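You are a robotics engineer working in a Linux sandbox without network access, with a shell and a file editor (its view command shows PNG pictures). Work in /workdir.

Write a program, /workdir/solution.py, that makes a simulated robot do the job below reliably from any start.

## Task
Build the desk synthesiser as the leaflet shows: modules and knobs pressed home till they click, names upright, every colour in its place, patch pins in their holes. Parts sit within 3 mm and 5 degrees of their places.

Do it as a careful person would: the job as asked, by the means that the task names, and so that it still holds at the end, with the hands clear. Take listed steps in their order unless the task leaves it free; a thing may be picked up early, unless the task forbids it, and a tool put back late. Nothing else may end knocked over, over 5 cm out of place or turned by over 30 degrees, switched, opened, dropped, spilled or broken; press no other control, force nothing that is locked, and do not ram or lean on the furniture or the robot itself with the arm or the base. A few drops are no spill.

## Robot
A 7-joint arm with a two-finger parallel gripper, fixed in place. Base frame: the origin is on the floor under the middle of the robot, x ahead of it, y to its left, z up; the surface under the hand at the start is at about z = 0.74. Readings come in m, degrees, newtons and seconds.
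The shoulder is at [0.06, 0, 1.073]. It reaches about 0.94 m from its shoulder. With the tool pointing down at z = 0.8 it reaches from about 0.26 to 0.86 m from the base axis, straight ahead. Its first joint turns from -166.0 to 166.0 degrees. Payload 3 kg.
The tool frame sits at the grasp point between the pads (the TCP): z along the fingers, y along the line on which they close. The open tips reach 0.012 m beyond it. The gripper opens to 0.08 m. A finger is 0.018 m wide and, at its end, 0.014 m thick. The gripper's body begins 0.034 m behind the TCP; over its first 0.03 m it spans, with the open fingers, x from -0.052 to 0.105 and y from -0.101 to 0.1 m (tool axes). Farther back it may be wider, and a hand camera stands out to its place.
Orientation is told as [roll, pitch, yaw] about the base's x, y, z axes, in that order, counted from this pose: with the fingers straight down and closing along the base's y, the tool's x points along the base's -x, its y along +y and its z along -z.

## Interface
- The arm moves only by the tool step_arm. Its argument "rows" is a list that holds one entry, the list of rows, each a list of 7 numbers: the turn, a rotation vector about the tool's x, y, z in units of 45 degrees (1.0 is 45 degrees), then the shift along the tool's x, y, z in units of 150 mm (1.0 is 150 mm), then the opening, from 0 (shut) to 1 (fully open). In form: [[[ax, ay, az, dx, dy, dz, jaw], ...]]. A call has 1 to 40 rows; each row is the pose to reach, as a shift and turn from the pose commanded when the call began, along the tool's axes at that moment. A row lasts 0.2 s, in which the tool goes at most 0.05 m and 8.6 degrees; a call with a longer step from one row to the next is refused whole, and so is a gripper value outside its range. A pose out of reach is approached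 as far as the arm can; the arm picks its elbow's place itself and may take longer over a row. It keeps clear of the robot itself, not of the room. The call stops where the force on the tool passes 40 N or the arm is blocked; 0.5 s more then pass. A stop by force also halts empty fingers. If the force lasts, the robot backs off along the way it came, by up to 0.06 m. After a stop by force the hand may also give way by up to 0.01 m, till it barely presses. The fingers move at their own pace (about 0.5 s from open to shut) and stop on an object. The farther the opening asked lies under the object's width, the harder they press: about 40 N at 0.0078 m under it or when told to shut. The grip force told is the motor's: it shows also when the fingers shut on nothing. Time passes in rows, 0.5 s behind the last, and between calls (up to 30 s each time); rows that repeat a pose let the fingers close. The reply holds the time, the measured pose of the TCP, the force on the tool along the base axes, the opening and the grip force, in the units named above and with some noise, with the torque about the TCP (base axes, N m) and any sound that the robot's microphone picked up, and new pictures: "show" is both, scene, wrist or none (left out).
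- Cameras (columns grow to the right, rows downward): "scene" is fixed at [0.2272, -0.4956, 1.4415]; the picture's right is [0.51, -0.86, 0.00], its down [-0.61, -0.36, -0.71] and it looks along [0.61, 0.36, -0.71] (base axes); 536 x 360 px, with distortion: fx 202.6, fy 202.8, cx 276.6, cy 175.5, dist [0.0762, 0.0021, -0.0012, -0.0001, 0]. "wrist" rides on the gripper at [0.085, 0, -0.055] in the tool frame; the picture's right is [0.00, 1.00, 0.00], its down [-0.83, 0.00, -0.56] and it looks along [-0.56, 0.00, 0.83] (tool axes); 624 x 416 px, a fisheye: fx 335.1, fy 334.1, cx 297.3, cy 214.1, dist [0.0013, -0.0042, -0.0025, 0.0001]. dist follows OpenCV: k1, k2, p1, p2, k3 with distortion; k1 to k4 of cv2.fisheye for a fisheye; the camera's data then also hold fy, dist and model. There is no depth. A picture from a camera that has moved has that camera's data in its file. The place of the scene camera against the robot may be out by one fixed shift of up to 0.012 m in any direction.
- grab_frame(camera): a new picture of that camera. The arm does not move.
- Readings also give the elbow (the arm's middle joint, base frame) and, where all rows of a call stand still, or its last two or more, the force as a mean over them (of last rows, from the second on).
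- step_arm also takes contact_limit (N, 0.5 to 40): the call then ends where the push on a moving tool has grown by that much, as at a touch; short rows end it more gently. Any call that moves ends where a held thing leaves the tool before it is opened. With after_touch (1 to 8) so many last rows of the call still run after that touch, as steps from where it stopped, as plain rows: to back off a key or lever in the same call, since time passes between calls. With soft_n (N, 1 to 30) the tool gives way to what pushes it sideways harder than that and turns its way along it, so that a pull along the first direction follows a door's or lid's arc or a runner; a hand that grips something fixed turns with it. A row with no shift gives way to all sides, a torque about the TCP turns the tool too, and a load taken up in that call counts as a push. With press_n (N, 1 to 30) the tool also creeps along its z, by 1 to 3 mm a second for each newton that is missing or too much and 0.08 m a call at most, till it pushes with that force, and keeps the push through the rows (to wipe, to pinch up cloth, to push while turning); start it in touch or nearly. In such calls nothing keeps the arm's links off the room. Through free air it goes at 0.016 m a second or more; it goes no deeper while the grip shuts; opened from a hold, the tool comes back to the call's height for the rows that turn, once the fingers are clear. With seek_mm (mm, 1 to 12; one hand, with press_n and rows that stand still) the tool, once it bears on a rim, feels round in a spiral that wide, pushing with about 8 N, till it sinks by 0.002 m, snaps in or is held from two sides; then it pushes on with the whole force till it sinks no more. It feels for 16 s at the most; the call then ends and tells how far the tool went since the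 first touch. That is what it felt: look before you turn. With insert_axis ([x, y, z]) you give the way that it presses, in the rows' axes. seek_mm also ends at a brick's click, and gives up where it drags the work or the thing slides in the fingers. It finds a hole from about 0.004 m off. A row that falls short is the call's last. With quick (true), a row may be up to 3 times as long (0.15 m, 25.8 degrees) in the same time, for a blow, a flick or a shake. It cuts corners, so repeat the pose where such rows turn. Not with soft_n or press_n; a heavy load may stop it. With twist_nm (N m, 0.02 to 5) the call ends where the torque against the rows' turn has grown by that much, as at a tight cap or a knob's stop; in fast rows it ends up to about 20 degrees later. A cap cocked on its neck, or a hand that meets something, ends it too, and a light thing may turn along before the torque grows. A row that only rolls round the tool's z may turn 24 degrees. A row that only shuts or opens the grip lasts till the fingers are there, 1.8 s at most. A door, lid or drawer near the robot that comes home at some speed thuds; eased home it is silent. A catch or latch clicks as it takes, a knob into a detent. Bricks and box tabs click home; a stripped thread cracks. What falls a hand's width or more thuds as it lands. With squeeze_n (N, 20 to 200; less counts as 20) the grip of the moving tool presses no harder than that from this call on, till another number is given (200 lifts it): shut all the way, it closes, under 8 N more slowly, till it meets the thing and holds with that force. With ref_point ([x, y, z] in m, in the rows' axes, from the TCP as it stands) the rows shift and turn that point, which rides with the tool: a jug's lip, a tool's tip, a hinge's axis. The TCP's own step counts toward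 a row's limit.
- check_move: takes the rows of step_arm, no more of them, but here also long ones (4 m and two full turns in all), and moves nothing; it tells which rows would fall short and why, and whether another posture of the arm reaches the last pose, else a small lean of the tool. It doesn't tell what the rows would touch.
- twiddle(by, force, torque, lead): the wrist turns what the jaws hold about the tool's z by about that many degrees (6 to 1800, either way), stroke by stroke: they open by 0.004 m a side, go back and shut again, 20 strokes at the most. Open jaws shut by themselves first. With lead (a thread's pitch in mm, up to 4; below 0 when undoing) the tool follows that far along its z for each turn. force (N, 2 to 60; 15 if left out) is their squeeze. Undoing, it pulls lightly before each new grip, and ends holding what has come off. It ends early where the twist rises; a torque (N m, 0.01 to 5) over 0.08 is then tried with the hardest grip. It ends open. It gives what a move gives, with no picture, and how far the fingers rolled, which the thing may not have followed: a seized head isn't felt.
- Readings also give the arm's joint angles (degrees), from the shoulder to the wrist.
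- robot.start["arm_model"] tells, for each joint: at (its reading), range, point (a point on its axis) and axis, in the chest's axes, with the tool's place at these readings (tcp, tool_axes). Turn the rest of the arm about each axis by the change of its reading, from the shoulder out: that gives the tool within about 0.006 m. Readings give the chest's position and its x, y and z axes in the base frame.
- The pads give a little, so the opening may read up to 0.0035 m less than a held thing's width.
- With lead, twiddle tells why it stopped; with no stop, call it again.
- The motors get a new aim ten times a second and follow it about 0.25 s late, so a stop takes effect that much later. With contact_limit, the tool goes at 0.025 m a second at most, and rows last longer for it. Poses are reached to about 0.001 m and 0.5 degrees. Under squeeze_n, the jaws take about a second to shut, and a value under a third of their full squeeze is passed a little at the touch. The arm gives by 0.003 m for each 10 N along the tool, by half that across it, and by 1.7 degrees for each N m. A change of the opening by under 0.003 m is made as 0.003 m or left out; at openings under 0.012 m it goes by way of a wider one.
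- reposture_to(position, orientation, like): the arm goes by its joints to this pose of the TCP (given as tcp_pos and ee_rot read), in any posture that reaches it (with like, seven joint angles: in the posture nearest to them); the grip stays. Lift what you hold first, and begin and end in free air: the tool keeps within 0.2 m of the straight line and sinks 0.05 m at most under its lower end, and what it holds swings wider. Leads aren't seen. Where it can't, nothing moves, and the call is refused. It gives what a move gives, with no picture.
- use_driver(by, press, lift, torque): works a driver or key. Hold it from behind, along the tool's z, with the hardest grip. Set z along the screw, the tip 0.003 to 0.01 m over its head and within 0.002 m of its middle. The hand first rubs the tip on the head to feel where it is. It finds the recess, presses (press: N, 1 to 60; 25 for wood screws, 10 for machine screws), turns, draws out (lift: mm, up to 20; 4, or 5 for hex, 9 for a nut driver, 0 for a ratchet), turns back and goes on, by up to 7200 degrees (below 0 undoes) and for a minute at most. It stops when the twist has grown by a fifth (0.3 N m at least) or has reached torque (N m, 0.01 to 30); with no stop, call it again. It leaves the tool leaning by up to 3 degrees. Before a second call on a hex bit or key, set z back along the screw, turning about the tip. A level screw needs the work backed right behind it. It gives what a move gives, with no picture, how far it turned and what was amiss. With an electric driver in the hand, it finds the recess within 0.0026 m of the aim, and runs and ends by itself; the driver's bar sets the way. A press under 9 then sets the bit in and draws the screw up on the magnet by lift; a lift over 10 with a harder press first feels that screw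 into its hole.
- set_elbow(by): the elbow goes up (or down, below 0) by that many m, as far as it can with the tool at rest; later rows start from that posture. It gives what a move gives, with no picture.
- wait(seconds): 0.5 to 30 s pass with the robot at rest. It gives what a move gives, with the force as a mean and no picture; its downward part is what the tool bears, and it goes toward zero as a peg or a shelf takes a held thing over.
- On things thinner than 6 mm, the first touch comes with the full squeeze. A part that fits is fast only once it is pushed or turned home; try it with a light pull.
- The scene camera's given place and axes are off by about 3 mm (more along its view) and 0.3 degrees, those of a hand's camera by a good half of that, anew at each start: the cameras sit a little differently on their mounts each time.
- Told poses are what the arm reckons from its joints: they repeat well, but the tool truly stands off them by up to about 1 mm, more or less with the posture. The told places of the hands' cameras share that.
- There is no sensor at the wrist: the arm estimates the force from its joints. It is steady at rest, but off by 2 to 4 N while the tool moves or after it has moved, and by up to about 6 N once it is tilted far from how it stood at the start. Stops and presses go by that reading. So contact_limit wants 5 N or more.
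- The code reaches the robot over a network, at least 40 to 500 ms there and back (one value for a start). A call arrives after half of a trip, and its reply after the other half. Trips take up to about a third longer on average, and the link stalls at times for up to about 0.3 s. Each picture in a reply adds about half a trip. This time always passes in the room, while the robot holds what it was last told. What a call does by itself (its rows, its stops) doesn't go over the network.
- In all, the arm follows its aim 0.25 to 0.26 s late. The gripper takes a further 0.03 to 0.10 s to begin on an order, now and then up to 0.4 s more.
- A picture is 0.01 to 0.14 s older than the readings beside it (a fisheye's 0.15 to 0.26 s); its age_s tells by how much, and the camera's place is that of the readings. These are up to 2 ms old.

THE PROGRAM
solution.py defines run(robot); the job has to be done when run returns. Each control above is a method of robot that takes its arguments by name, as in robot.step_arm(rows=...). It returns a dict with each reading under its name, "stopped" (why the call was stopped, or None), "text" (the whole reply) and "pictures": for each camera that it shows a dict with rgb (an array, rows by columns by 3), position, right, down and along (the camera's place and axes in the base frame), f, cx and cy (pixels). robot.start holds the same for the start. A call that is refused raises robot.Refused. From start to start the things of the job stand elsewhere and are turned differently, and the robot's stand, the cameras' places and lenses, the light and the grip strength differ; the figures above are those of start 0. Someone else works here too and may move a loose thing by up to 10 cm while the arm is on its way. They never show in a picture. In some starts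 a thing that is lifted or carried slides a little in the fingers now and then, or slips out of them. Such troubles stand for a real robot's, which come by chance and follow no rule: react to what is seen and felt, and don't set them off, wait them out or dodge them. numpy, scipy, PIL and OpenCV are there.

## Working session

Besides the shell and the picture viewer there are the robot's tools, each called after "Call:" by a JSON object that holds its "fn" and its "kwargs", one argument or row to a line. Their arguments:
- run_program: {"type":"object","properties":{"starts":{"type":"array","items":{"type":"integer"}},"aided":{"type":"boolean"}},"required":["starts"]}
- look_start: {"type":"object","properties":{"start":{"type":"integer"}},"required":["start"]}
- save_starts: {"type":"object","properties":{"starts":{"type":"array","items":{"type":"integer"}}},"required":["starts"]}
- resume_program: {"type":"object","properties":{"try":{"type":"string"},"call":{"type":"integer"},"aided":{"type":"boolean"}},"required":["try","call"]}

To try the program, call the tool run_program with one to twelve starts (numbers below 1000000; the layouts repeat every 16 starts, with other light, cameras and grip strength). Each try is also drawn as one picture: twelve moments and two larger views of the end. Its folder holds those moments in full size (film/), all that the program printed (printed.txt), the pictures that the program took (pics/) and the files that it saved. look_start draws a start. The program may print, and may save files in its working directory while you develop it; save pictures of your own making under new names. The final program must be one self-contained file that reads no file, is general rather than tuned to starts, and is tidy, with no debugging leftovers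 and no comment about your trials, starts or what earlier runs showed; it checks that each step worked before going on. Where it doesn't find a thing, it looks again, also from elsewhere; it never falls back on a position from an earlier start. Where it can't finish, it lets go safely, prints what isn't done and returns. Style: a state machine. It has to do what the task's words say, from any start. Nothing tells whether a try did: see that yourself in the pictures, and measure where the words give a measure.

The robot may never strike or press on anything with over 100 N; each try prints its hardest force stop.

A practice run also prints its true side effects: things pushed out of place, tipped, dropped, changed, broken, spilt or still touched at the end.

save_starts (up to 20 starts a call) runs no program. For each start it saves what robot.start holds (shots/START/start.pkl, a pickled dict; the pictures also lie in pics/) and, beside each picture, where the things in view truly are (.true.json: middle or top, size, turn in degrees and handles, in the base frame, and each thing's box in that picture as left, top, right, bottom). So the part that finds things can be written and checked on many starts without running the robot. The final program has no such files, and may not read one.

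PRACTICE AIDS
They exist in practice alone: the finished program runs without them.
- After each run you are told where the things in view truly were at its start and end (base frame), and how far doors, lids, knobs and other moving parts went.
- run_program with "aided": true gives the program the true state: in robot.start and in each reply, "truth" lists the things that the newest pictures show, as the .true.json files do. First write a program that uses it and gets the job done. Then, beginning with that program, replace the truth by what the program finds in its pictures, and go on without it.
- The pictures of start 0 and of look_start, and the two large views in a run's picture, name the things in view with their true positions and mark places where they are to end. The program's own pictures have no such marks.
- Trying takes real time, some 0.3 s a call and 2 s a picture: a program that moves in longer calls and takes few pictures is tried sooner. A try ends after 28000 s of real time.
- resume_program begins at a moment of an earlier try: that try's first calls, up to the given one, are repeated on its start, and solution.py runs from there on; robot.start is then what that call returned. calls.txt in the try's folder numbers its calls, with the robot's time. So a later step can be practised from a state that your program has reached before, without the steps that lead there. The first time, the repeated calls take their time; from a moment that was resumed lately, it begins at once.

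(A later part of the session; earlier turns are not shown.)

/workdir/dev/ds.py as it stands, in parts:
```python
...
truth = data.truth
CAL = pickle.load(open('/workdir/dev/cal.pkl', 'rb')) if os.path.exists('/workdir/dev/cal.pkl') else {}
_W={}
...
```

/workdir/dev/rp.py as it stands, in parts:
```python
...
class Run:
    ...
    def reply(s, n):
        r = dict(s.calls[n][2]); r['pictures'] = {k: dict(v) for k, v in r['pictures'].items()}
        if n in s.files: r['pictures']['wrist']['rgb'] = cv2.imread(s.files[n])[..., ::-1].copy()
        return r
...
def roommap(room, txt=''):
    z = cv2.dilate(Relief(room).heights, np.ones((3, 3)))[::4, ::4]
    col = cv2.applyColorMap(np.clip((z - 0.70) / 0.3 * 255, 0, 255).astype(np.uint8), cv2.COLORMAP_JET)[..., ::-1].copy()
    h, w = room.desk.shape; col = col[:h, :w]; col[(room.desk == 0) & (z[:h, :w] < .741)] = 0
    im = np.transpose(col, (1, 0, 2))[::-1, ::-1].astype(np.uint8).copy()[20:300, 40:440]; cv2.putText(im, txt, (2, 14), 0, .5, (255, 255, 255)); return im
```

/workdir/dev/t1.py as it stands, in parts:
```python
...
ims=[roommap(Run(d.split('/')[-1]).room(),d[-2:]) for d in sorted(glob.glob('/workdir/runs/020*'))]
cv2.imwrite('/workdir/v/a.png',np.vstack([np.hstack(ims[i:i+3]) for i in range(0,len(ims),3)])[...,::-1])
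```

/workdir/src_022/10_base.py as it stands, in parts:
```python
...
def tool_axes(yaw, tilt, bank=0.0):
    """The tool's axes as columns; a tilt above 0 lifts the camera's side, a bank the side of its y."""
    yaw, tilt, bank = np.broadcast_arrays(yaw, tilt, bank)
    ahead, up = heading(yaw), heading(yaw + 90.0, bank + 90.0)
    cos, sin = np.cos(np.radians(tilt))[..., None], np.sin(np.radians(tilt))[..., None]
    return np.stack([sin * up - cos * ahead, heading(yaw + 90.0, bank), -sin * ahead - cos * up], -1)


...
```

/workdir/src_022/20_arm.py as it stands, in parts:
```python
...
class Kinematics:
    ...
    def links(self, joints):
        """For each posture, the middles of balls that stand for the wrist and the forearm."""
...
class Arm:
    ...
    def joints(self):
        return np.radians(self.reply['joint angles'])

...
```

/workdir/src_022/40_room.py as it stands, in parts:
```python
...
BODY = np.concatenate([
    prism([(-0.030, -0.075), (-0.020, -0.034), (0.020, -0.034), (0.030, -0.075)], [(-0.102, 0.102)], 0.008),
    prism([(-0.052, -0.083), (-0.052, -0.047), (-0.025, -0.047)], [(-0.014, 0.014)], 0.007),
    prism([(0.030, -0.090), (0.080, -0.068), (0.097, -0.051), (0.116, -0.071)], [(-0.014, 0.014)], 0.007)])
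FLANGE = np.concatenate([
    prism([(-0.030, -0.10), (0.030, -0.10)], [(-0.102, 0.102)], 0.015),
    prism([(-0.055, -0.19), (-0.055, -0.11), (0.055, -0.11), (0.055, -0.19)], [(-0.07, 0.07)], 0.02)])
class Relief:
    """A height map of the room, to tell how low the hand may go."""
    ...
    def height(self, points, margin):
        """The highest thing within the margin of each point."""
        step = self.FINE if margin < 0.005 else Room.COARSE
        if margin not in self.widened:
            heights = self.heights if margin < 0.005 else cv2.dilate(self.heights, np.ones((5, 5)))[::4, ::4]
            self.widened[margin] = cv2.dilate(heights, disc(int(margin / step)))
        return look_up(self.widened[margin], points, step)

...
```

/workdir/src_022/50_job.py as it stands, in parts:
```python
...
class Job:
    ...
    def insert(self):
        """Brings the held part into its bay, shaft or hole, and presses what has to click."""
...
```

```bash
cd /workdir && cat src/40_room.py && cat dev/rp.py && grep -n -A3 '#139 ' runs/022_start57/log.txt | cut -c1-700
```

```text
# ---------------------------------------------------------------------------------- the room

AREA = Frame(0.45, 0.10, DESK, 0.0)
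AREA_HALF = np.array([0.70, 0.95])


def texture_agreement(views, greys, z, step):
    """For each cell of the area, how well the views agree on its texture at the height z, and how many."""
    x, y = plan_axes(AREA_HALF, step)
    total, squares, count = np.zeros((3, len(y), len(x)), np.float32)
    for view, grey in zip(views, greys):
        height = view.position[2] - DESK
        aim = (view.on_level(view.middle - (0, 30), DESK) + view.position)[:2] / 2 - AREA.row[:2]
        columns, rows = (np.flatnonzero(np.abs(axis - at) < 1.1 * height) for axis, at in zip((x, y), aim))
        if min(len(columns), len(rows)) < 9 or z > DESK + 0.65 * height:
            continue
        window = np.s_[rows[0]:rows[-1] + 1, columns[0]:columns[-1] + 1]
        pixels = view.project(lattice(AREA.y + y[rows], AREA.x + x[columns], z)[:, [1, 0, 2]])
        pixels = pixels.reshape(len(rows), len(columns), 2)
        plan = sample(grey, pixels)
        plan -= cv2.blur(plan, (7, 7))
        seen = cv2.erode(sample(view.clear, pixels, cv2.INTER_NEAREST), np.ones((7, 7)))
        plan *= seen / np.sqrt(cv2.blur(plan * plan, (7, 7)) + 1e-5)
        total[window] += plan
        squares[window] += plan * plan
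        count[window] += seen
    return cv2.blur((total ** 2 - squares) / (count * (count - 1) + 5), (7, 7)), count


def sweep_levels(views, step):
    """Stereo on level planes: for each cell, the best agreement, its number of views and its height."""
    greys = [cv2.GaussianBlur(view.log.mean(2), (0, 0), 0.35 * step * view.focal[0] / (view.position[2] - DESK))
             for view in views]
    best = [-np.inf]
    for z in DESK + np.append(np.arange(-0.06, 0.14, 0.005), np.arange(0.14, 0.32, 0.01)):
        agreement, count = texture_agreement(views, greys, z, step)
        best = np.where(agreement > best[0], [agreement, count, np.full(count.shape, z)], best)
    return best


def colour_spread(views, heights, step):
    """For each cell of the area, how far the views differ on its colour at these heights."""
    x, y = plan_axes(AREA_HALF, step)
    points = np.dstack([*np.meshgrid(AREA.x + x, AREA.y + y), heights])
    total, squares, count = 0.0, 0.0, 1e-6
    for view in views:
        seen = view.sees(points)[..., None]
        colours = sample(view.log, view.project(points)) * seen
        total, squares, count = total + colours, squares + colours ** 2, count + seen
    return np.sqrt(np.abs(squares - total ** 2 / count) / np.maximum(count - 1, 1)).mean(-1)


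def disc(cells):
    return cv2.getStructuringElement(cv2.MORPH_ELLIPSE, (2 * cells + 1,) * 2)


def cells_of(points, step):
    """Column and row, with fractions, of these points in a map of the area."""
    return (np.asarray(points)[..., :2] - AREA.row[:2] + step * np.round(AREA_HALF / step)) / step


def look_up(image, points, step):
    cells = np.clip(np.rint(cells_of(points, step)).astype(int), 0, np.array(image.shape[1::-1]) - 1)
    return image[cells[..., 1], cells[..., 0]]


def fill(image, points, step, value):
    hull = cv2.convexHull(np.rint(16 * cells_of(points, step)).astype(np.int32))
    cv2.fillConvexPoly(image, hull, value, shift=4)


class Room:
    """What is known of the desk, the furniture round it and the things on it."""

    COARSE = 0.004

    def __init__(self):
        shape = [len(axis) for axis in plan_axes(AREA_HALF, self.COARSE)][::-1]
        self.desk = np.ones(shape, np.uint8)
        self.furniture = np.full(shape, DESK, np.float32)
        self.case = None
        self.tray = None
        self.loose = []
        self.fitted = []
        self.berths = []

    def chart(self, views):
        """Finds the desk top and what stands higher round it."""
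        agreement, witnesses, level = sweep_levels(views, self.COARSE)
        sure = agreement > 0.25
        bare, desk = (cv2.morphologyEx(np.uint8(sure & (level > DESK - 0.012) & (level < DESK + rise)),
                                       cv2.MORPH_OPEN, disc(2)) for rise in (0.012, 0.056))
        for _, corners in self.ground_tops():
            fill(bare, corners, self.COARSE, 1)
        labels, _ = ndimage.label(cv2.morphologyEx(desk | bare, cv2.MORPH_CLOSE, disc(12)))
        self.desk = np.uint8(ndimage.binary_fill_holes(labels == look_up(labels, self.case.at(), self.COARSE)))
        high = sure & (level > DESK + 0.02) & (colour_spread(views, level, self.COARSE) < 0.2)
        high &= (self.desk == 0) | (witnesses >= 5) | (level < DESK + 0.12)
        labels, _ = ndimage.label(cv2.morphologyEx(np.uint8(high), cv2.MORPH_OPEN, disc(1)))
        high &= (labels > 0) & (np.bincount(labels.ravel())[labels] >= 40)
        heights = cv2.medianBlur(np.float32(np.where(high, level, DESK)), 3)
        heights = cv2.morphologyEx(heights, cv2.MORPH_CLOSE, disc(10))
        self.furniture = np.where(cv2.morphologyEx(bare, cv2.MORPH_CLOSE, disc(12)), np.float32(DESK), heights)
        self.fill_out_tops()
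        for part in self.loose:
            self.clear_round(part)

    def fill_out_tops(self):
        """Closes the notches in the flat tops beside the desk, whose plain stretches go unseen."""
        tall = self.furniture > DESK + 0.06
        labels, count = ndimage.label(cv2.dilate(np.uint8(tall), disc(20)))
        for label in range(1, count + 1):
            thing = tall & (labels == label)
            height = np.median(self.furniture[thing])
            top = cv2.morphologyEx(np.uint8(thing & (np.abs(self.furniture - height) < 0.012)), cv2.MORPH_OPEN, disc(1))
            if top.any():
                hull = cv2.fillConvexPoly(top, cv2.convexHull(cv2.findNonZero(top)), 1) > 0
                hull &= (self.desk == 0) | (self.desk[hull].mean() < 0.25)
                self.furniture[hull] = np.maximum(self.furniture[hull], height)

    def clear_round(self, part):
        """Takes a part off the chart, on which it would pass for furniture."""
        half = MODULE_HALF[::-1] + 0.045 if part.kind == 'module' else (0.02, 0.02)
        round_part = np.zeros_like(self.desk)
        fill(round_part, part.frame.box(half), self.COARSE, 1)
        self.furniture[(round_part > 0) & (self.furniture < part.centre[2] + 0.035)] = DESK

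    def take(self, part):
        """Takes a lifted part off the list, and remembers where a module has lain well."""
        self.loose.remove(part)
        if part.kind == 'module' and part.slant < 8.0 and part.foot < RIM + 0.002:
            self.berths.append(part.levelled())

    def on_desk(self, points, beyond):
        """Whether the points lie on the desk once it is widened by this much, or narrowed below 0."""
        change = cv2.dilate if beyond > 0 else cv2.erode
        return look_up(change(self.desk, disc(round(abs(beyond) / self.COARSE))), points, self.COARSE) > 0

    def ground_tops(self):
        tops = []
        if self.case:
            tops += [(MODULE_PANEL, self.case.box((0.116, CASE_HALF[1]), -0.052)),
                     (PATCH_PANEL, self.case.box(CASE_HALF))]
            tops += [(DESK + 0.044, self.case.box((0.006, CASE_HALF[1] + 0.001), x)) for x in (-0.174, 0.174)]
        if self.tray:
            middle = TRAY_HALF - RIM_WIDTH / 2
            tops += [(BOARD, self.tray.box(TRAY_HALF)), (BLOCK, self.tray.box(BLOCK_HALF, 0, BLOCK_Y))]
            for side in (-1, 1):
                tops += [(RIM, self.tray.box((RIM_WIDTH / 2, TRAY_HALF[1]), side * middle[0])),
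                         (RIM, self.tray.box((TRAY_HALF[0], RIM_WIDTH / 2), 0, side * middle[1]))]
        return tops

    def tops(self, without=None):
        parts = [part for part in self.loose if part is not without]
        parts += [seat.part(self.case) for seat in self.fitted]
        return self.ground_tops() + [slab for part in parts for slab in part.slabs()]

    def ground_under(self, point):
        """The height of the desk, tray or case at this point."""
        return max([DESK] + [z for z, corners in self.ground_tops() if cv2.pointPolygonTest(
            np.float32(corners[:, :2]), (float(point[0]), float(point[1])), False) >= 0])

    def hole_at(self, point):
        """Whether the block or the patch panel has a hole under this point."""
        return any(np.linalg.norm(frame.local(point) - holes, axis=1).min() < 0.003
                   for frame, holes in ((self.tray, BLOCK_HOLES), (self.case, HOLES)))

    def block_homes(self, pin):
        """The pin as it would stand in each of the block's free holes."""
        homes = [replace(pin, centre=self.tray.at(*hole, BLOCK + LENGTH['pin'] / 2), axis=-UP) for hole in BLOCK_HOLES]
        return [home for home in homes if all(np.linalg.norm(home.centre - part.centre) > 0.025 for part in self.loose)]


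def prism(corners, spans, step):
    """Points along a line in the tool's x and z, drawn out over these spans of its y."""
    corners = np.array(corners)
    edge = np.concatenate([np.linspace(a, b, 1 + math.ceil(np.linalg.norm(b - a) / step))
                           for a, b in zip(corners, corners[1:])])
    across = np.concatenate([np.linspace(a, b, 1 + math.ceil(abs(b - a) / step)) for a, b in spans])
    return np.array([(x, y, z) for x, z in edge for y in across])


def finger_points(opening, width):
    """Points of the pads and of the fingers above them, all the way from opening in to width."""
    def both(inner, outer):
        return [(side * (width / 2 + inner), side * (opening / 2 + outer)) for side in (-1, 1)]

    pads = prism([(-0.009, -0.008), (-0.009, 0.012), (0.009, 0.012), (0.009, -0.008)], both(0.0, 0.014), 0.002)
    shanks = [prism([(-0.010, top), (-0.010, end), (0.010, end), (0.010, top)], both(0.004, outer), 0.004)
              for top, end, outer in ((-0.018, -0.011, 0.020), (-0.034, -0.018, 0.027))]
    return pads, np.concatenate(shanks)


def lowest_edges(axes):
    """For each turn of the tool, the way from the TCP to the middle of the fingertips' lowest edge."""
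    return 0.012 * axes[:, :, 2] - 0.009 * np.sign(axes[:, 2, :1].round(1)) * axes[:, :, 0]


FINGERTIPS = lattice(0.0, np.linspace(-0.05, 0.05, 9), 0.012)
BODY = np.concatenate([
    prism([(-0.030, -0.075), (-0.020, -0.034), (0.020, -0.034), (0.030, -0.075)], [(-0.102, 0.102)], 0.008),
    prism([(-0.052, -0.083), (-0.052, -0.047), (-0.025, -0.047)], [(-0.014, 0.014)], 0.007),
    prism([(0.030, -0.090), (0.080, -0.068), (0.097, -0.051), (0.116, -0.071)], [(-0.014, 0.014)], 0.007)])
FLANGE = np.concatenate([
    prism([(-0.030, -0.10), (0.030, -0.10)], [(-0.102, 0.102)], 0.015),
    prism([(-0.055, -0.19), (-0.055, -0.11), (0.055, -0.11), (0.055, -0.19)], [(-0.07, 0.07)], 0.02)])


class Relief:
    """A height map of the room, to tell how low the hand may go."""

    FINE = 0.001

    def __init__(self, room, without=None):
        size = [len(axis) for axis in plan_axes(AREA_HALF, self.FINE)]
        self.heights = cv2.resize(room.furniture, size, interpolation=cv2.INTER_NEAREST)
        for z, corners in sorted(room.tops(without), key=lambda top: top[0]):
            fill(self.heights, corners, self.FINE, float(z))
        self.desk = room.desk
        self.widened = {}

    def height(self, points, margin):
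        """The highest thing within the margin of each point."""
        step = self.FINE if margin < 0.005 else Room.COARSE
        if margin not in self.widened:
            heights = self.heights if margin < 0.005 else cv2.dilate(self.heights, np.ones((5, 5)))[::4, ::4]
            self.widened[margin] = cv2.dilate(heights, disc(int(margin / step)))
        return look_up(self.widened[margin], points, step)

    def floor(self, places, axes, points, margin):
        """For each tool pose, the height of the tool at which one of these points would touch."""
        lows = []
        for first in range(0, len(places), 200):
            offsets = points @ axes[first:first + 200].transpose(0, 2, 1)
            lows.append((self.height(places[first:first + 200, None] + offsets, margin) - offsets[..., 2]).max(1))
        return np.concatenate(lows)

    def lowest(self, places, axes, opening, width, margin):
        """The least height of the tool that keeps the hand clear, the pads by this margin."""
        pads, shanks = finger_points(opening, width)
        return np.max([self.floor(places, axes, pads, margin) + 0.0007,
                       self.floor(places, axes, shanks, 0.002) + 0.002,
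                       self.floor(places, axes, BODY, 0.005) + 0.002,
                       self.floor(places, axes, FLANGE, 0.008) + 0.01], 0)

    def doubt(self, places, axes):
        """For each tool pose, the share of the hand that is low and neither over nor before the desk."""
        points = places[:, None] + np.concatenate([FINGERTIPS, BODY[::7], FLANGE]) @ axes.transpose(0, 2, 1)
        known = np.any([look_up(self.desk, outward * points, Room.COARSE) for outward in (1.0, 1.2, 1.5)], 0)
        return ((points[..., 2] < DESK + 0.23) & ~known).mean(1)

    def headroom(self, links):
        """For each posture's links, how far the wrist and the forearm stay over everything."""
        return (links[..., 2] - LINK_RADIUS - self.height(links, 0.048)).min(1)
"""Offline access to a debug run: R=Run('016_start35'); R.view(n), R.room()."""
from ds import *
import glob, json
class Run:
    def __init__(s, name):
        s.d = glob.glob(f'/workdir/runs/*{name}')[-1] + '/'; s.calls = pickle.load(open(s.d + 'calls.pkl', 'rb')); s.st = pickle.load(open(s.d + 'state.pkl', 'rb'))
        s.pics = [i for i, c in enumerate(s.calls) if i and not isinstance(c[2], str) and c[2].get('pictures')]
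        s.files = dict(zip(s.pics, sorted(glob.glob(s.d + 'pics/*_wrist.png'), key=lambda f: int(os.path.basename(f).split('_')[0]))[1:]))
        s.K = Kinematics(s.calls[0][2])
    def reply(s, n):
        r = dict(s.calls[n][2]); r['pictures'] = {k: dict(v) for k, v in r['pictures'].items()}
        if n in s.files: r['pictures']['wrist']['rgb'] = cv2.imread(s.files[n])[..., ::-1].copy()
        return r
    def view(s, n):
        r = s.reply(n); v = View(r['pictures']['wrist'], r['grip_width']); v.correct(s.st['mount']); v.name = n
        if s.st['white'] is not None: v.balance(s.st['white'])
        return v
    def views(s, a, b): return [s.view(n) for n in s.pics if a <= n <= b]
    def room(s):
        r = Room(); r.desk, r.furniture = s.st['desk'], s.st['furniture']; r.case = Frame(*s.st['case']); r.tray = s.st['tray'] is not None and Frame(*s.st['tray']) or None; return r
    def eyes(s):
        e = Eyes.__new__(Eyes); e.room = s.room(); e.kinematics = s.K; return e
def roommap(room, txt=''):
    z = cv2.dilate(Relief(room).heights, np.ones((3, 3)))[::4, ::4]
    col = cv2.applyColorMap(np.clip((z - 0.70) / 0.3 * 255, 0, 255).astype(np.uint8), cv2.COLORMAP_JET)[..., ::-1].copy()
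    h, w = room.desk.shape; col = col[:h, :w]; col[(room.desk == 0) & (z[:h, :w] < .741)] = 0
    im = np.transpose(col, (1, 0, 2))[::-1, ::-1].astype(np.uint8).copy()[20:300, 40:440]; cv2.putText(im, txt, (2, 14), 0, .5, (255, 255, 255)); return im
288:    #139 step n6  t421 [0.7314, -0.4577, 0.7865] F[-1.6, 0.2, 2.4] w0.0256 stopped in row 6: the force on the tool passed its limit at 40 N (the readings are from after the stop); the commanded pose is now the measured one stops so far: 1, the hardest at 40 N | stopped in row 6: the force on the tool passed its limit at 40 N (the readings are from after the stop); the commanded pose is now the measured one
289-  !! Hindered('the hand was stopped on its way')
290-back_off [upper knob of the oscillator module try 1]
291-    #140 step n4  t423 [0.7307, -0.4585, 0.8264] F[-0.4, 1.1, 0.4] w0.0256  stops so far: 1, the hardest at 40 N
```

```bash
cd /workdir && cat src/10_base.py src/45_plan.py
```

```text
"""Builds the desk synthesiser: modules into the case, knobs onto the shafts, pins into the holes.

Lengths are in metres and angles in degrees. The case's frame has x toward the patch panel and
y toward the end where the names stand; a module's frame has y toward its name.
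"""
import itertools
import math
from dataclasses import dataclass, replace
from functools import cached_property

import cv2
import numpy as np
from scipy import ndimage
from scipy.optimize import least_squares
from scipy.spatial.transform import Rotation

UP = np.array([0.0, 0.0, 1.0])

# The leaflet: modules from left to right with their upper and lower knobs, then the pins.
MODULES = (('oscillator', 'silver', ('red', 'black')),
           ('filter', 'blue', ('cream', 'black')),
           ('envelope', 'orange', ('black', 'cream')),
           ('echo', 'green', ('cream', 'red')),
           ('output', 'black', ('red',)))
PINS = (('red', 'A1'), ('red', 'C2'), ('yellow', 'B3'), ('yellow', 'D4'),
        ('green', 'D1'), ('green', 'A4'))

# Heights above the floor.
DESK = 0.740
BOARD = DESK + 0.006
RIM = DESK + 0.009
BLOCK = DESK + 0.021
PATCH_PANEL = DESK + 0.040
MODULE_PANEL = DESK + 0.042

# Sizes of the parts, and the places in the case's frame.
CASE_HALF = np.array([0.180, 0.070])
MODULE_HALF = np.array([0.0225, 0.064])
MODULE_HEIGHT = 0.028
TAB_HALF = np.array([0.0045, 0.011])
TAB_HEIGHT = 0.018
MODULE_BOXES = np.array([[(-0.0225, -0.064, -0.002), (0.0225, 0.064, 0.0)],
                         [(-0.0195, -0.052, -0.0273), (0.0195, 0.052, -0.002)],
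                         [(-0.004, -0.0102, 0.0), (0.004, 0.0102, 0.0175)]])
SHAFTS = (0.034, -0.034)
BAYS = -0.141 + 0.0455 * np.arange(5)
HOLES = np.array([(0.088 + 0.022 * column, 0.022 - 0.022 * row)
                  for column in range(4) for row in range(4)])
TRAY_HALF = np.array([0.085, 0.145])
RIM_WIDTH = 0.0035
BLOCK_HALF = np.array([0.070, 0.040])
BLOCK_Y = 0.085
BLOCK_HOLES = np.array([(x, BLOCK_Y + y) for x in (-0.05, 0.0, 0.05) for y in (-0.025, 0.025)])
RADIUS = {'knob': 0.008, 'pin': 0.006}
LENGTH = {'knob': 0.017, 'pin': 0.020}
TIP_RADIUS = 0.0023
TIP_LENGTH = 0.013

FULL_OPENING = 0.08
STRAIGHT_ELBOW = 34.0
LINK_RADIUS = 0.062

# The hand camera's place and line of sight in the tool's frame.
CAMERA = np.array([0.085, 0.0, -0.055])
SIGHT = np.array([-0.562, 0.0, 0.827])


def unit(v):
    return v / np.maximum(np.linalg.norm(v, axis=-1, keepdims=True), 1e-12)


def wrap(angle):
    return (angle + 180.0) % 360.0 - 180.0


def bearing(v):
    return np.degrees(np.arctan2(v[..., 1], v[..., 0]))


def heading(yaw, rise=0.0):
    """Unit vectors at these bearings, rising by so many degrees."""
    yaw, rise = np.broadcast_arrays(np.radians(yaw), np.radians(rise))
    return np.stack([np.cos(yaw) * np.cos(rise), np.sin(yaw) * np.cos(rise), np.sin(rise)], -1)


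def tool_axes(yaw, tilt, bank=0.0):
    """The tool's axes as columns; a tilt above 0 lifts the camera's side, a bank the side of its y."""
    yaw, tilt, bank = np.broadcast_arrays(yaw, tilt, bank)
    ahead, up = heading(yaw), heading(yaw + 90.0, bank + 90.0)
    cos, sin = np.cos(np.radians(tilt))[..., None], np.sin(np.radians(tilt))[..., None]
    return np.stack([sin * up - cos * ahead, heading(yaw + 90.0, bank), -sin * ahead - cos * up], -1)


def tool_angles(axes):
    """The yaw, tilt and bank of a tool with these axes."""
    yaw, bank = bearing(axes[..., 1]) - 90.0, np.degrees(np.arcsin(axes[..., 2, 1]))
    return yaw, np.degrees(np.arctan2(axes[..., 2, 0], -axes[..., 2, 2])), bank


def lattice(*axes):
    """All combinations of the values, one to a row."""
    return np.stack(np.meshgrid(*axes, indexing='ij'), -1).reshape(-1, len(axes))


def outline(half, step):
    """Points round a rectangle and their outward normals."""
    points, normals = [], []
    for axis, sign in itertools.product((0, 1), (-1, 1)):
        side = half[1 - axis]
        along = np.linspace(-side, side, max(2, int(2 * side / step)) + 2)[1:-1]
        points.append(np.insert(along[:, None], axis, sign * half[axis], 1))
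        normals.append(np.tile(sign * np.eye(2)[axis], (len(along), 1)))
    return np.concatenate(points), np.concatenate(normals)


def spread(poses, points):
    """Flat points of a thing's frame in the room, for poses given as rows of x, y, z, yaw."""
    poses = np.asarray(poses, float)[..., None, :]
    points = np.asarray(points, float)
    return (poses[..., :3] + points[..., :1] * heading(poses[..., 3])
            + points[..., 1:2] * heading(poses[..., 3] + 90.0))


@dataclass
class Frame:
    """A flat thing's middle, at the height of its face, and its turn."""
    x: float
    y: float
    z: float
    yaw: float

    @property
    def row(self):
        return np.array([self.x, self.y, self.z, self.yaw])

    def at(self, x=0.0, y=0.0, z=None):
        point = spread(self.row, [(x, y)])[0]
        return point if z is None else np.append(point[:2], z)

    def local(self, points):
        offset = np.asarray(points)[..., :2] - (self.x, self.y)
        return np.stack([offset @ heading(self.yaw)[:2], offset @ heading(self.yaw + 90.0)[:2]], -1)

    def box(self, half, x=0.0, y=0.0):
        return spread(self.row, np.array([(-1, -1), (1, -1), (1, 1), (-1, 1)]) * half + (x, y))

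    def covers(self, points, half):
        return (np.abs(self.local(points)) <= half).all(-1)


# ---------------------------------------------------------------------------------- planning

TILTS = np.array([-32, -24, -16, -8, 0, 8, 16, 24, 32, 40, 45, 50], float)
TILT_RANGE = (-47.0, 59.0)
LEAST_HOLD = 0.15
SPARE_DEGREES = 7.0
PIN_SHORTFALL = 0.004


@dataclass(eq=False)
class Seat:
    """A place in the case's frame and the part that belongs there."""
    name: str
    kind: str
    colour: str
    x: float
    y: float
    base: 'Seat' = None
    tries: int = 0

    def part(self, case):
        """The part as it sits when it is home."""
        z = {'module': MODULE_PANEL, 'knob': MODULE_PANEL + 0.0024 + LENGTH['knob'] / 2,
             'pin': PATCH_PANEL + LENGTH['pin'] / 2}[self.kind]
        place = (self.kind, self.colour, case.at(self.x, self.y, z), -UP)
        return Module(*place, name=heading(case.yaw + 90.0)) if self.kind == 'module' else Part(*place)


@dataclass
class Grasp:
    """A tool pose on a part; once it is held, offset tells how far off that pose the fingers closed."""
    pose: Pose
    opening: float
    width: float
    part: Part
    value: float
    offset: np.ndarray = None

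    @cached_property
    def centre(self):
        """The part's centre in the tool's frame."""
        return (self.part.centre - self.pose.place) @ self.pose.axes

    @cached_property
    def axis(self):
        """The part's axis in the tool's frame."""
        return self.part.axis @ self.pose.axes

    @property
    def lean(self):
        """The tilt of the tool at which the part's axis points straight down."""
        return -math.degrees(math.atan2(self.axis[0], self.axis[2]))


def hold(part, places, axes, endwise):
    """How well the pads would cover the part, from 0 to 1, for each tool pose."""
    if part.kind == 'module':
        stations = -np.linspace(0.002, TAB_HEIGHT, 14)
    else:
        stations = np.arange(0.0005 - LENGTH[part.kind] / 2, LENGTH[part.kind] / 2, 0.001)
    x, _, z = np.moveaxis((part.centre + np.outer(stations, part.axis) - places[:, None]) @ axes, -1, 0)
    depth = np.minimum(0.009 - np.abs(x), np.minimum(0.012 - z, z + 0.008))
    if endwise and part.kind != 'module':
        return 0.6 * ramp(depth.min(1), 0.0005, 0.005)
    return np.minimum(1.0, np.clip(depth, 0, 0.004).sum(1) / 0.048) * (0.6 if endwise else 1.0)


def tab_grips(module):
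    """The ways to close on a module's tab, across it or end to end."""
    ways = []
    for turn, endwise in ((0, False), (180, False), (90, True), (270, True)):
        closing = module.axes @ heading(turn)
        yaw, square, bank = tool_angles(np.column_stack([np.cross(closing, module.axis), closing, module.axis]))
        least, most = (-88, 88) if endwise else (-32, 50)
        leans = np.append(TILTS - square, 0.0)
        leans = leans[(leans >= least) & (leans <= most) & (np.abs(square + leans) < 55)]
        if abs(bank) < 40 and module.slant < 97:
            ways.append((lattice(yaw, square + leans, bank), 2 * TAB_HALF[int(endwise)],
                         module.centre - 0.003 * module.axis, endwise))
    return ways


def grips(part, skew):
    """The ways to close on a part: the tool's angles, the width, where the tips end, whether end to end."""
    if part.kind == 'module':
        return tab_grips(part)
    base = np.append(part.centre[:2], part.foot + (0.004 if part.standing else 0.0007))
    if part.standing:
        return [(lattice(np.arange(0, 360, 15), TILTS, 0.0), 2 * RADIUS[part.kind], base, False)]
    tip = TIP_LENGTH if part.kind == 'pin' else 0.0
    angles = lattice(part.frame.yaw + skew + np.array([0.0, 180.0]), TILTS, 0.0)
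    return [(angles, 2 * RADIUS[part.kind], base, False),
            (angles + (90, 0, 0), LENGTH[part.kind] + tip, base + tip / 2 * part.axis * (1, 1, 0), True)]


class Planner:
    """Chooses how to take a part and where to bring it, for one state of the room."""

    def __init__(self, kinematics, room, without=None):
        self.kinematics, self.room = kinematics, room
        self.relief = Relief(room, without)

    def comfort(self, places, axes):
        """From 0 to 1 with the arm's ease in these poses, less for doubts; -inf where it can't."""
        joints, spare = self.kinematics.posture(places, axes)
        headroom = self.relief.headroom(self.kinematics.links(joints))
        doubt = self.relief.doubt(places, axes)
        ease = ramp(spare, 0, 20) - np.sqrt(ramp(doubt, 0, 0.3)) - ramp(headroom, 0.03, 0.005)
        return np.where((spare > SPARE_DEGREES) & (headroom > 0.005), ease, -np.inf)

    def grasps(self, part, skew=0.0, step=0.0016):
        """The workable grasps of a part; closing jaws square it by the skew."""
        found, module = [], part.kind == 'module'
        upright, normal = module or part.standing, -part.axis if module else UP
        for angles, width, base, endwise in grips(part, skew):
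            squared = replace(part, axis=Rotation.from_euler('z', 0 if endwise else skew, degrees=True).apply(part.axis))
            shifts = np.arange(-0.016, 0.0161, step)
            angles = np.repeat(angles, len(shifts), 0)
            axes = tool_axes(*angles.T)
            x, _, z = (normal @ axes).T
            places = (base + np.resize(shifts, len(axes))[:, None] * np.cross(axes[:, :, 1], normal)
                      + np.outer(0.009 * np.abs(x) - 0.012 * z, normal))
            ideal = hold(squared, places, axes, endwise).reshape(-1, len(shifts))
            keep = (ideal > np.maximum(LEAST_HOLD, 0.85 * upright * ideal.max(1, keepdims=True))).ravel()
            comfort = np.full(len(keep), -np.inf)
            if keep.any():
                comfort[keep] = self.comfort(places[keep], axes[keep])
            angles, axes, places, comfort = (a[np.isfinite(comfort)] for a in (angles, axes, places, comfort))
            up = heading(angles[:, 0] + 90.0, angles[:, 2] + 90.0)
            lean = np.degrees(np.arccos(np.clip(-axes[:, :, 2] @ normal, -1, 1)))
            for play, bonus in ((0.007 if module and endwise else 0.010, 0.15), (0.005, 0.0)) if len(axes) else ():
                opening = width + play + (0.0 if endwise else 0.00035 * abs(skew))
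                lows = [self.relief.lowest(places, axes, opening, width, margin) for margin in (0.001, 0.003)]
                tight, roomy = (places + np.maximum(low - places[:, 2], 0)[:, None] * up / up[:, 2:] for low in lows)
                firm, safe = (hold(squared, raised, axes, endwise) for raised in (tight, roomy))
                off_centre = np.linalg.norm(np.cross(part.centre - tight, axes[:, :, 2]), axis=1)
                value = (np.sqrt(firm) + np.sqrt(safe) + bonus + 0.5 * comfort - np.abs(angles[:, 1:]) @ (0.003, 0.01)
                         - upright * (10 * off_centre + 0.01 * lean) - 0.02 * abs(skew))
                found += [Grasp(Pose(tight[i], *angles[i]), opening, width, squared, value[i])
                          for i in np.flatnonzero(firm > LEAST_HOLD)]
        return found

    def skewed_grasps(self, part):
        """Further grasps of a hemmed-in part, some of them square to the tray or the case."""
        squares = [(frame.yaw - part.frame.yaw + 45.0) % 90.0 - 45.0 for frame in (self.room.tray, self.room.case)]
        return [grasp for skew in (-24.0, -12.0, 12.0, 24.0, *squares) if abs(skew) <= 24.0
                for grasp in self.grasps(part, skew, step=0.0008)]

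    def fitting(self, grasp, home, slack=0.0):
        """The best tool pose that has the held part at its home, and its worth, -inf for none."""
        tilt = np.clip(grasp.lean, *TILT_RANGE)
        if abs(grasp.axis[1]) > 0.2 or abs(grasp.lean - tilt) > slack:
            return None, -np.inf
        yaws = self.room.case.yaw + np.arange(0.0, 360.0, 15.0)
        if home.kind == 'module':
            name = tool_axes(0.0, grasp.lean) @ (grasp.part.name @ grasp.pose.axes)
            yaws = np.array([home.frame.yaw - bearing(name)])
        axes = tool_axes(yaws, tilt)
        places = home.centre - axes @ grasp.centre
        tight, roomy = (places[:, 2] - self.relief.lowest(places, axes, grasp.width + play, grasp.width, margin)
                        for play, margin in ((0.005, 0.002), (0.008, 0.004)))
        allowed = PIN_SHORTFALL if home.kind == 'pin' else 0.0
        places[:, 2] -= np.clip(tight, -allowed, 0.0)
        worth = 0.5 * self.comfort(places, axes) + 0.5 * ramp(roomy, -0.006, 0.002)
        worth = np.where(tight >= -allowed, worth - 0.0002 * np.abs(wrap(yaws - grasp.pose.yaw)), -np.inf)
        best = worth.argmax()
        return Pose(places[best], yaws[best], tilt), worth[best]

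    def direct(self, grasps, home):
        """The best grasp with which the part can go straight home, and the tool's pose there."""
        best, best_value, worths = (None, None), -np.inf, {}
        for grasp in grasps:
            hang = (round(grasp.pose.yaw) if home.kind == 'module' else 0, round(grasp.lean),
                    *np.round(grasp.centre / 0.001))
            if grasp.value + worths.get(hang, 1.0) > best_value:
                pose, worths[hang] = self.fitting(grasp, home)
                if grasp.value + worths[hang] > best_value:
                    best, best_value = (grasp, pose), grasp.value + worths[hang]
        return best

    def touching(self, point, yaw):
        """The easiest tool pose near this yaw that has the shut fingertips on the point."""
        turns, tilts = lattice(np.arange(-180.0, 180.0, 30.0), (0.0, -16.0, 16.0)).T
        axes = tool_axes(yaw + turns, tilts)
        places = point - lowest_edges(axes)
        best = (self.comfort(places, axes) - 0.02 * np.abs(tilts) - 0.001 * np.abs(turns)).argmax()
        return Pose(places[best], yaw + turns[best], tilts[best])

    def spots(self):
        """Free level places on the tray and on the desk beside it, the roomiest first."""
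        room = self.room
        flat = lattice(np.arange(-0.06, 0.25, 0.02), np.arange(-0.12, 0.03, 0.02))
        flat[:, 0] *= np.sign(room.tray.local(room.case.at())[0])
        points = spread(room.tray.row, flat)
        points[:, 2] = [room.ground_under(point) for point in points]
        free = self.relief.height(points, 0.028) < points[:, 2] + 0.001
        points = points[free & room.on_desk(points, -0.048) & (points[:, 2] < RIM)]
        space = sum(self.relief.height(points, margin) < points[:, 2] + 0.004 for margin in (0.04, 0.06, 0.075))
        reach = np.abs(self.kinematics.radius(points) - 0.55)
        return points[np.argsort(-space - 1.5 * (points[:, 2] > DESK) + 10 * reach)]

    def berthing(self, grasp):
        """Like resting, for a module: level, in a free place where a module has lain before."""
        options = []
        for berth in self.room.berths:
            if self.relief.height(berth.bulk(), 0.004).max() < berth.foot + 0.002:
                for way in (1, -1):
                    lying = replace(berth, colour=grasp.part.colour, name=way * berth.name)
                    pose, worth = self.fitting(grasp, lying, slack=30.0)
                    if np.isfinite(worth):
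                        far = np.linalg.norm(pose.place - grasp.pose.place)
                        options.append((pose, lying, 1.0 - worth + far + abs(grasp.lean - pose.tilt) / 30))
        return min(options, key=lambda option: option[2], default=None)

    def resting(self, grasp):
        """The best tool pose in which to put the held part down for a better grasp; or None.

        Gives the pose, the part as it will lie, and the cost of what is then still to do.
        """
        part = grasp.part
        if part.kind == 'module':
            return self.berthing(grasp)
        tilts = np.arange(-34.0, 51.0, 2.0)
        rises = np.degrees(np.arcsin(np.clip((tool_axes(0.0, tilts) @ grasp.axis)[:, 2], -1, 1)))
        attitudes = [(0.0, 0.5, 28.0), (90.0, 2.0, 3.0)] + [(-90.0, 0.0, 5.0)] * (part.kind == 'knob')
        costs = np.array([np.where(np.abs(rises - rise) <= slack, cost + np.abs(rises - rise) / 40, np.inf)
                          for rise, cost, slack in attitudes]) + np.abs(tilts) / 400
        attitude, index = np.unravel_index(costs.argmin(), costs.shape)
        spots = self.spots()[:12]
        if not np.isfinite(costs.min()) or not len(spots):
            return None
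        rise, below = attitudes[attitude][0], depth_below(part.kind, math.sin(math.radians(rises[index])))
        which, yaws = lattice(np.arange(len(spots)), np.arange(0.0, 360.0, 20.0)).T
        ground, tilts = spots[which.astype(int)], np.full(len(yaws), tilts[index])
        axes = tool_axes(yaws, tilts)
        places = ground + (below + 0.0007) * UP - axes @ grasp.centre
        fall = np.maximum(0, self.relief.lowest(places, axes, grasp.width + 0.008, grasp.width, 0.003) - places[:, 2])
        places[:, 2] += fall
        worth = np.where(fall < 0.006, 0.5 * self.comfort(places, axes) - 100 * fall - 0.03 * which, -np.inf)
        directions = heading(bearing(axes @ grasp.axis), rise)
        centres = ground + (RADIUS[part.kind] if rise == 0 else LENGTH[part.kind] / 2) * UP
        if rise == 0:
            next_places = ground + 0.0165 * UP - 0.005 * directions
            next_axes, *turned = (tool_axes(bearing(directions) + turn, 50.0) for turn in (180, 172, 188))
            blocked = np.max([self.relief.lowest(next_places, axes, 0.03, 0.012, 0.004) for axes in turned], 0)
            worth += np.maximum(self.comfort(next_places, next_axes), -3) - 100 * np.maximum(blocked - next_places[:, 2], 0)
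        best = worth.argmax()
        if not np.isfinite(worth[best]):
            return None
        lying = replace(part, centre=centres[best], axis=directions[best])
        return Pose(places[best], yaws[best], tilts[best]), lying, costs.min()

    def indirect(self, grasps):
        """The best of these grasps with which the part can be put down elsewhere; or None."""
        best, best_value, tried = None, -np.inf, {}
        for grasp in grasps:
            if grasp.value <= best_value or len(tried) >= 12:
                break
            hang = (round(grasp.lean / 4), round(grasp.axis[1]), grasp.width)
            if hang not in tried:
                tried[hang] = self.resting(grasp)
            if tried[hang] and grasp.value - tried[hang][2] > best_value:
                best, best_value = grasp, grasp.value - tried[hang][2]
        return best

    def nudging(self, part):
        """Where to set the fingertips and how to shift them so that the part lies better; or None."""
        return self.toppling(part) if part.kind == 'module' else self.rolling(part)

    def rolling(self, part):
        """A pose of the shut fingertips on a lying part, and the shift that rolls it into the open."""
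        along, crown = float(bearing(part.axis)), part.centre + RADIUS[part.kind] * UP
        way, yaws, tilts, behind = lattice((-90.0, 90.0), (along, along + 180.0), TILTS[np.abs(TILTS) < 35],
                                           np.arange(0.004, 0.0201, 0.002)).T
        sides, axes = heading(along + way), tool_axes(yaws, tilts)
        steps = np.arange(0.0, 0.04, 0.002)
        ahead = part.centre + (RADIUS[part.kind] + steps)[:, None] * sides[:, None]
        open_way = np.cumprod(self.relief.height(ahead, 0.004) < part.foot + 0.005, 1).sum(1) * 0.002
        rolled = np.minimum(behind - 0.002, open_way)
        places, shifts = crown + (0.014 - behind)[:, None] * sides - lowest_edges(axes), 2 * rolled[:, None] * sides
        clear = np.all([self.relief.lowest(places + share * shifts, axes, 0.0, 0.0, 0.001) < places[:, 2]
                        for share in (0.0, 0.5, 1.0)], 0)
        worth = 100 * rolled + 50 * open_way + 0.5 * self.comfort(places, axes) - 0.01 * np.abs(tilts)
        worth[~clear | (rolled < 0.002)] = -np.inf
        best = worth.argmax()
        return (Pose(places[best], yaws[best], tilts[best]), shifts[best]) if np.isfinite(worth[best]) else None

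    def toppling(self, module):
        """A pose of the open fingertips before an overturned module, and the shift that tips it back."""
        along, top = module.frame.yaw, module.bulk()[:, 2].max()
        way = heading(along + 90.0) * math.copysign(1, heading(along + 90.0) @ module.axis)
        yaws, tilts, depths = lattice((along - 90.0, along + 90.0), TILTS[np.abs(TILTS) < 35], (0.012, 0.008)).T
        axes = tool_axes(yaws, tilts)
        places = np.append(module.centre[:2], top) - 0.035 * way - np.outer(depths, UP) - lowest_edges(axes)
        shift = 0.06 * way
        clear = np.all([self.relief.lowest(places + share * shift, axes, FULL_OPENING, FULL_OPENING, 0.002) < places[:, 2]
                        for share in (0.0, 0.25, 0.5, 0.75, 1.0)], 0)
        worth = np.where(clear, 0.5 * self.comfort(places, axes) + 50 * depths - 0.01 * np.abs(tilts), -np.inf)
        best = worth.argmax()
        return (Pose(places[best], yaws[best], tilts[best]), shift) if np.isfinite(worth[best]) else None
```

```bash
cd /workdir/dev && cat > /tmp/a.py <<'E'
import sys; sys.path.insert(0,'/workdir/dev')
from rp import *
R=Run('022_start57')
room=R.room()
im=roommap(room,'57')
ims=[R.reply(n)['pictures']['wrist']['rgb'] for n in (137,138)]
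big=cv2.resize(im,(624,437))[:416]
# mark
out=np.vstack([np.hstack(ims),np.hstack([big,np.zeros_like(big)])])
cv2.imwrite('/workdir/v/a.png',out[...,::-1])
rel=Relief(room)
p=np.array([0.7314,-0.4577,0.7865]); ax=tool_axes(105.,16.)
for nm,P in (('body',BODY),('fl',FLANGE)):
    W=p+P@ax.T; h=rel.height(W,0.005); i=np.argmin(W[:,2]-h); print(nm,W[i],h[i],P[i])
r=R.calls[139][2]; print(r['joint angles'], r['moment'], r['elbow'])
L=R.K.links(np.radians([r['joint angles']]))[0]; print(L.round(3), rel.height(L,0.048))
print(room.tray.row)
E
python3 /tmp/a.py; ls /workdir/runs/022_start57/ ; grep -i -E 'bench|table' /workdir/runs/022_start57/*.txt | head
```

```text
body [ 0.7286 -0.3933  0.8173] 0.761 [-0.052 -0.014 -0.047]
fl [ 0.7872 -0.3844  0.8744] 0.761 [-0.03   -0.0729 -0.1   ]
[-33.6, 66.6, 1.4, 58.3, -17.3, 44.3, -126.7] [-0.26, -0.24, 0.09] [0.3299, -0.177, 1.1231]
[[ 0.72  -0.418  0.931]
 [ 0.716 -0.402  0.988]
 [ 0.712 -0.386  1.046]
 [ 0.632 -0.381  0.973]
 [ 0.651 -0.336  0.962]
 [ 0.668 -0.295  0.952]
 [ 0.606 -0.279  0.984]
 [ 0.547 -0.253  1.013]
 [ 0.48  -0.25   1.048]
 [ 0.402 -0.223  1.087]] [0.761 0.761 0.761 0.749 0.746 0.761 0.749 0.749 0.749 0.74 ]
[  0.6638  -0.3347   0.749  269.9177]
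calls.pkl
calls.txt
film
film.png
log.txt
pics
printed.txt
solution.py
state.pkl
```

View /workdir/v/a.png

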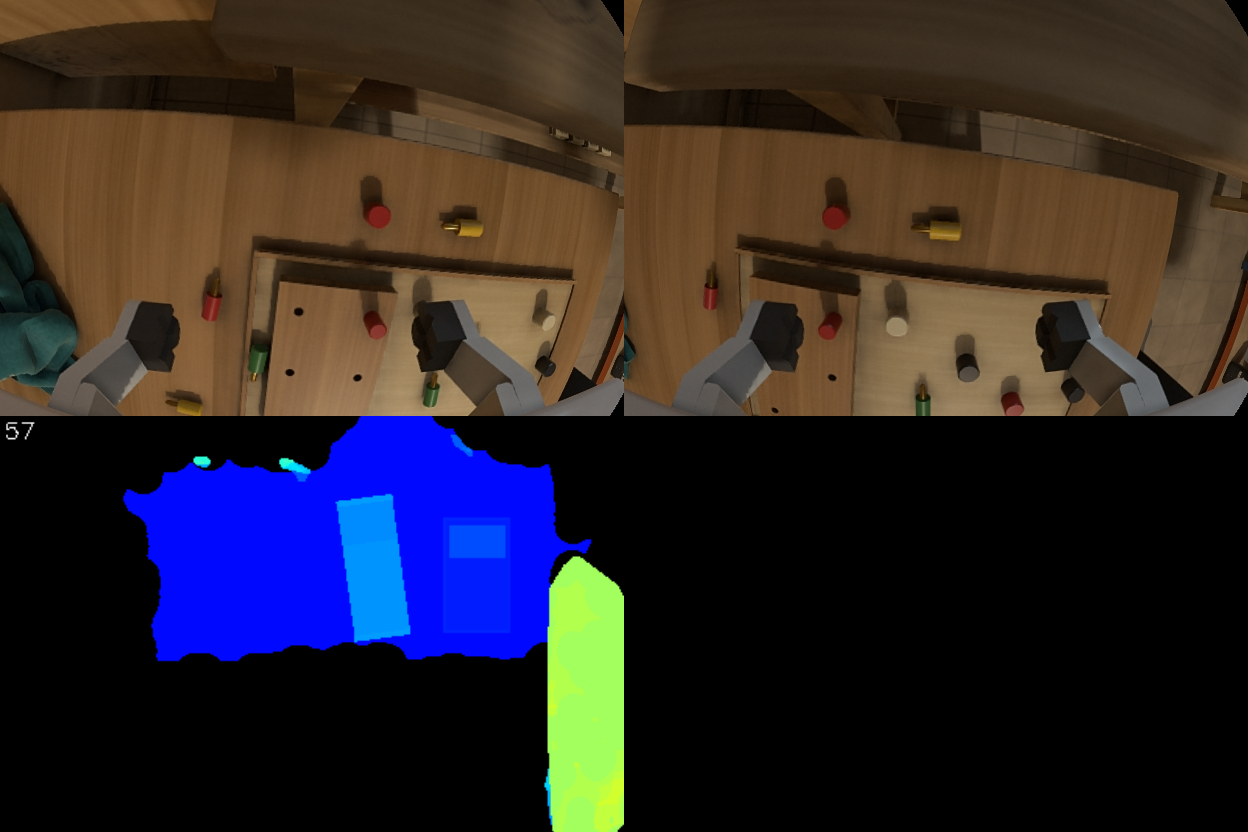

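```bash
cd /workdir/dev && cat t_chart.py; ls /workdir/runs | tr '\n' ' '
```

```text
from t_sw import *
ims=[]
for st in sys.argv[1:]:
    R=Run(st); room=R.room(); V=survey(R); e=R.eyes(); e.room=room; room.chart(V); e.find_modules(V[:14],[m[1] for m in MODULES]); room.loose=[]
    pickle.dump((room.desk,room.furniture),open(R.d+'chart.pkl','wb'))
    ims.append(roommap(room,st[-2:])); rel=Relief(room)
    ns=[i for i,c in enumerate(R.calls) if not isinstance(c[2],str)]
    P=np.array([R.calls[i][2]['tcp_pos'] for i in ns]); A=np.array([Rotation.from_euler('xyz',R.calls[i][2]['ee_rot'],degrees=True).as_matrix()@tool_axes(0.,0.) for i in ns])
    print(st,'doubt calls',(rel.doubt(P,A)>0).sum(),'inside',(rel.floor(P,A,BODY,.005)>P[:,2]+.003).sum(),end='; ')
while len(ims)%3: ims.append(0*ims[0])
cv2.imwrite('/workdir/v/a.png',np.vstack([np.hstack(ims[i:i+3]) for i in range(0,len(ims),3)])[...,::-1])
002_start1 003_start15 004_start0 004_start15 004_start9 005_start15 006_start15 007_start16 007_start17 007_start18 007_start19 007_start20 007_start21 007_start22 007_start23 008_start24 008_start25 008_start26 008_start27 008_start28 008_start29 008_start30 008_start31 009_start15 010_start15 011_start15 012_start15 013_start15 014_start15 015_start15 016_start35 017_start48 017_start49 017_start50 017_start51 017_start52 017_start53 017_start54 017_start55 017_start56 017_start57 017_start58 017_start59 018_start64 018_start68 018_start71 018_start73 018_start74 018_start76 018_start77 018_start78 018_start79 019_start48 019_start49 019_start50 019_start51 019_start52 019_start53 019_start55 019_start56 019_start57 020_start48 020_start50 020_start53 020_start56 020_start59 020_start76 021_start48 022_start48 022_start49 022_start51 022_start53 022_start57 022_start58 
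```

```bash
cd /workdir/dev && cat t_sw.py | head -20; cat > /tmp/a.py <<'E'
import sys; sys.path.insert(0,'/workdir/dev')
from rp import *
ims=[]
for st in '022_start48 022_start49 020_start50 022_start51 019_start52 022_start53 017_start54 019_start55 020_start56 022_start57 022_start58 020_start59 020_start76 018_start77 018_start78 018_start79'.split():
    R=Run(st); ims.append(cv2.resize(roommap(R.room(),st[-2:]),(320,224),interpolation=cv2.INTER_AREA))
cv2.imwrite('/workdir/v/a.png',np.vstack([np.hstack(ims[i:i+4]) for i in range(0,len(ims),4)])[...,::-1])
E
python3 /tmp/a.py
```

```text
from rp import *
def vol(views, step=0.004):
    greys = [cv2.GaussianBlur(view.log.mean(2), (0, 0), 0.35 * step * view.focal[0] / (view.position[2] - DESK)) for view in views]
    Z=DESK + np.append(np.arange(-0.06, 0.14, 0.005), np.arange(0.14, 0.32, 0.01)); A=[];N=[]
    x, y = plan_axes(AREA_HALF, step)
    for z in Z:
        total, squares, count = np.zeros((3, len(y), len(x)), np.float32)
        for view, grey in zip(views, greys):
            height = view.position[2] - DESK
            aim = (view.on_level(view.middle - (0, 30), DESK) + view.position)[:2] / 2 - AREA.row[:2]
            columns, rows = (np.flatnonzero(np.abs(axis - at) < 1.1 * height) for axis, at in zip((x, y), aim))
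            if min(len(columns), len(rows)) < 9 or z > DESK + 0.65 * height: continue
            window = np.s_[rows[0]:rows[-1] + 1, columns[0]:columns[-1] + 1]
            pixels = view.project(lattice(AREA.y + y[rows], AREA.x + x[columns], z)[:, [1, 0, 2]]).reshape(len(rows), len(columns), 2)
            plan = sample(grey, pixels); plan -= cv2.blur(plan, (7, 7))
            seen = cv2.erode(sample(view.clear, pixels, cv2.INTER_NEAREST), np.ones((7, 7)))
            plan *= seen / np.sqrt(cv2.blur(plan * plan, (7, 7)) + 1e-5)
            total[window] += plan; squares[window] += plan * plan; count[window] += seen
        A.append(cv2.blur((total ** 2 - squares) / (count * (count - 1) + 2), (7, 7))); N.append(cv2.blur(count,(7,7)))
    return Z,np.array(A),np.array(N)
```

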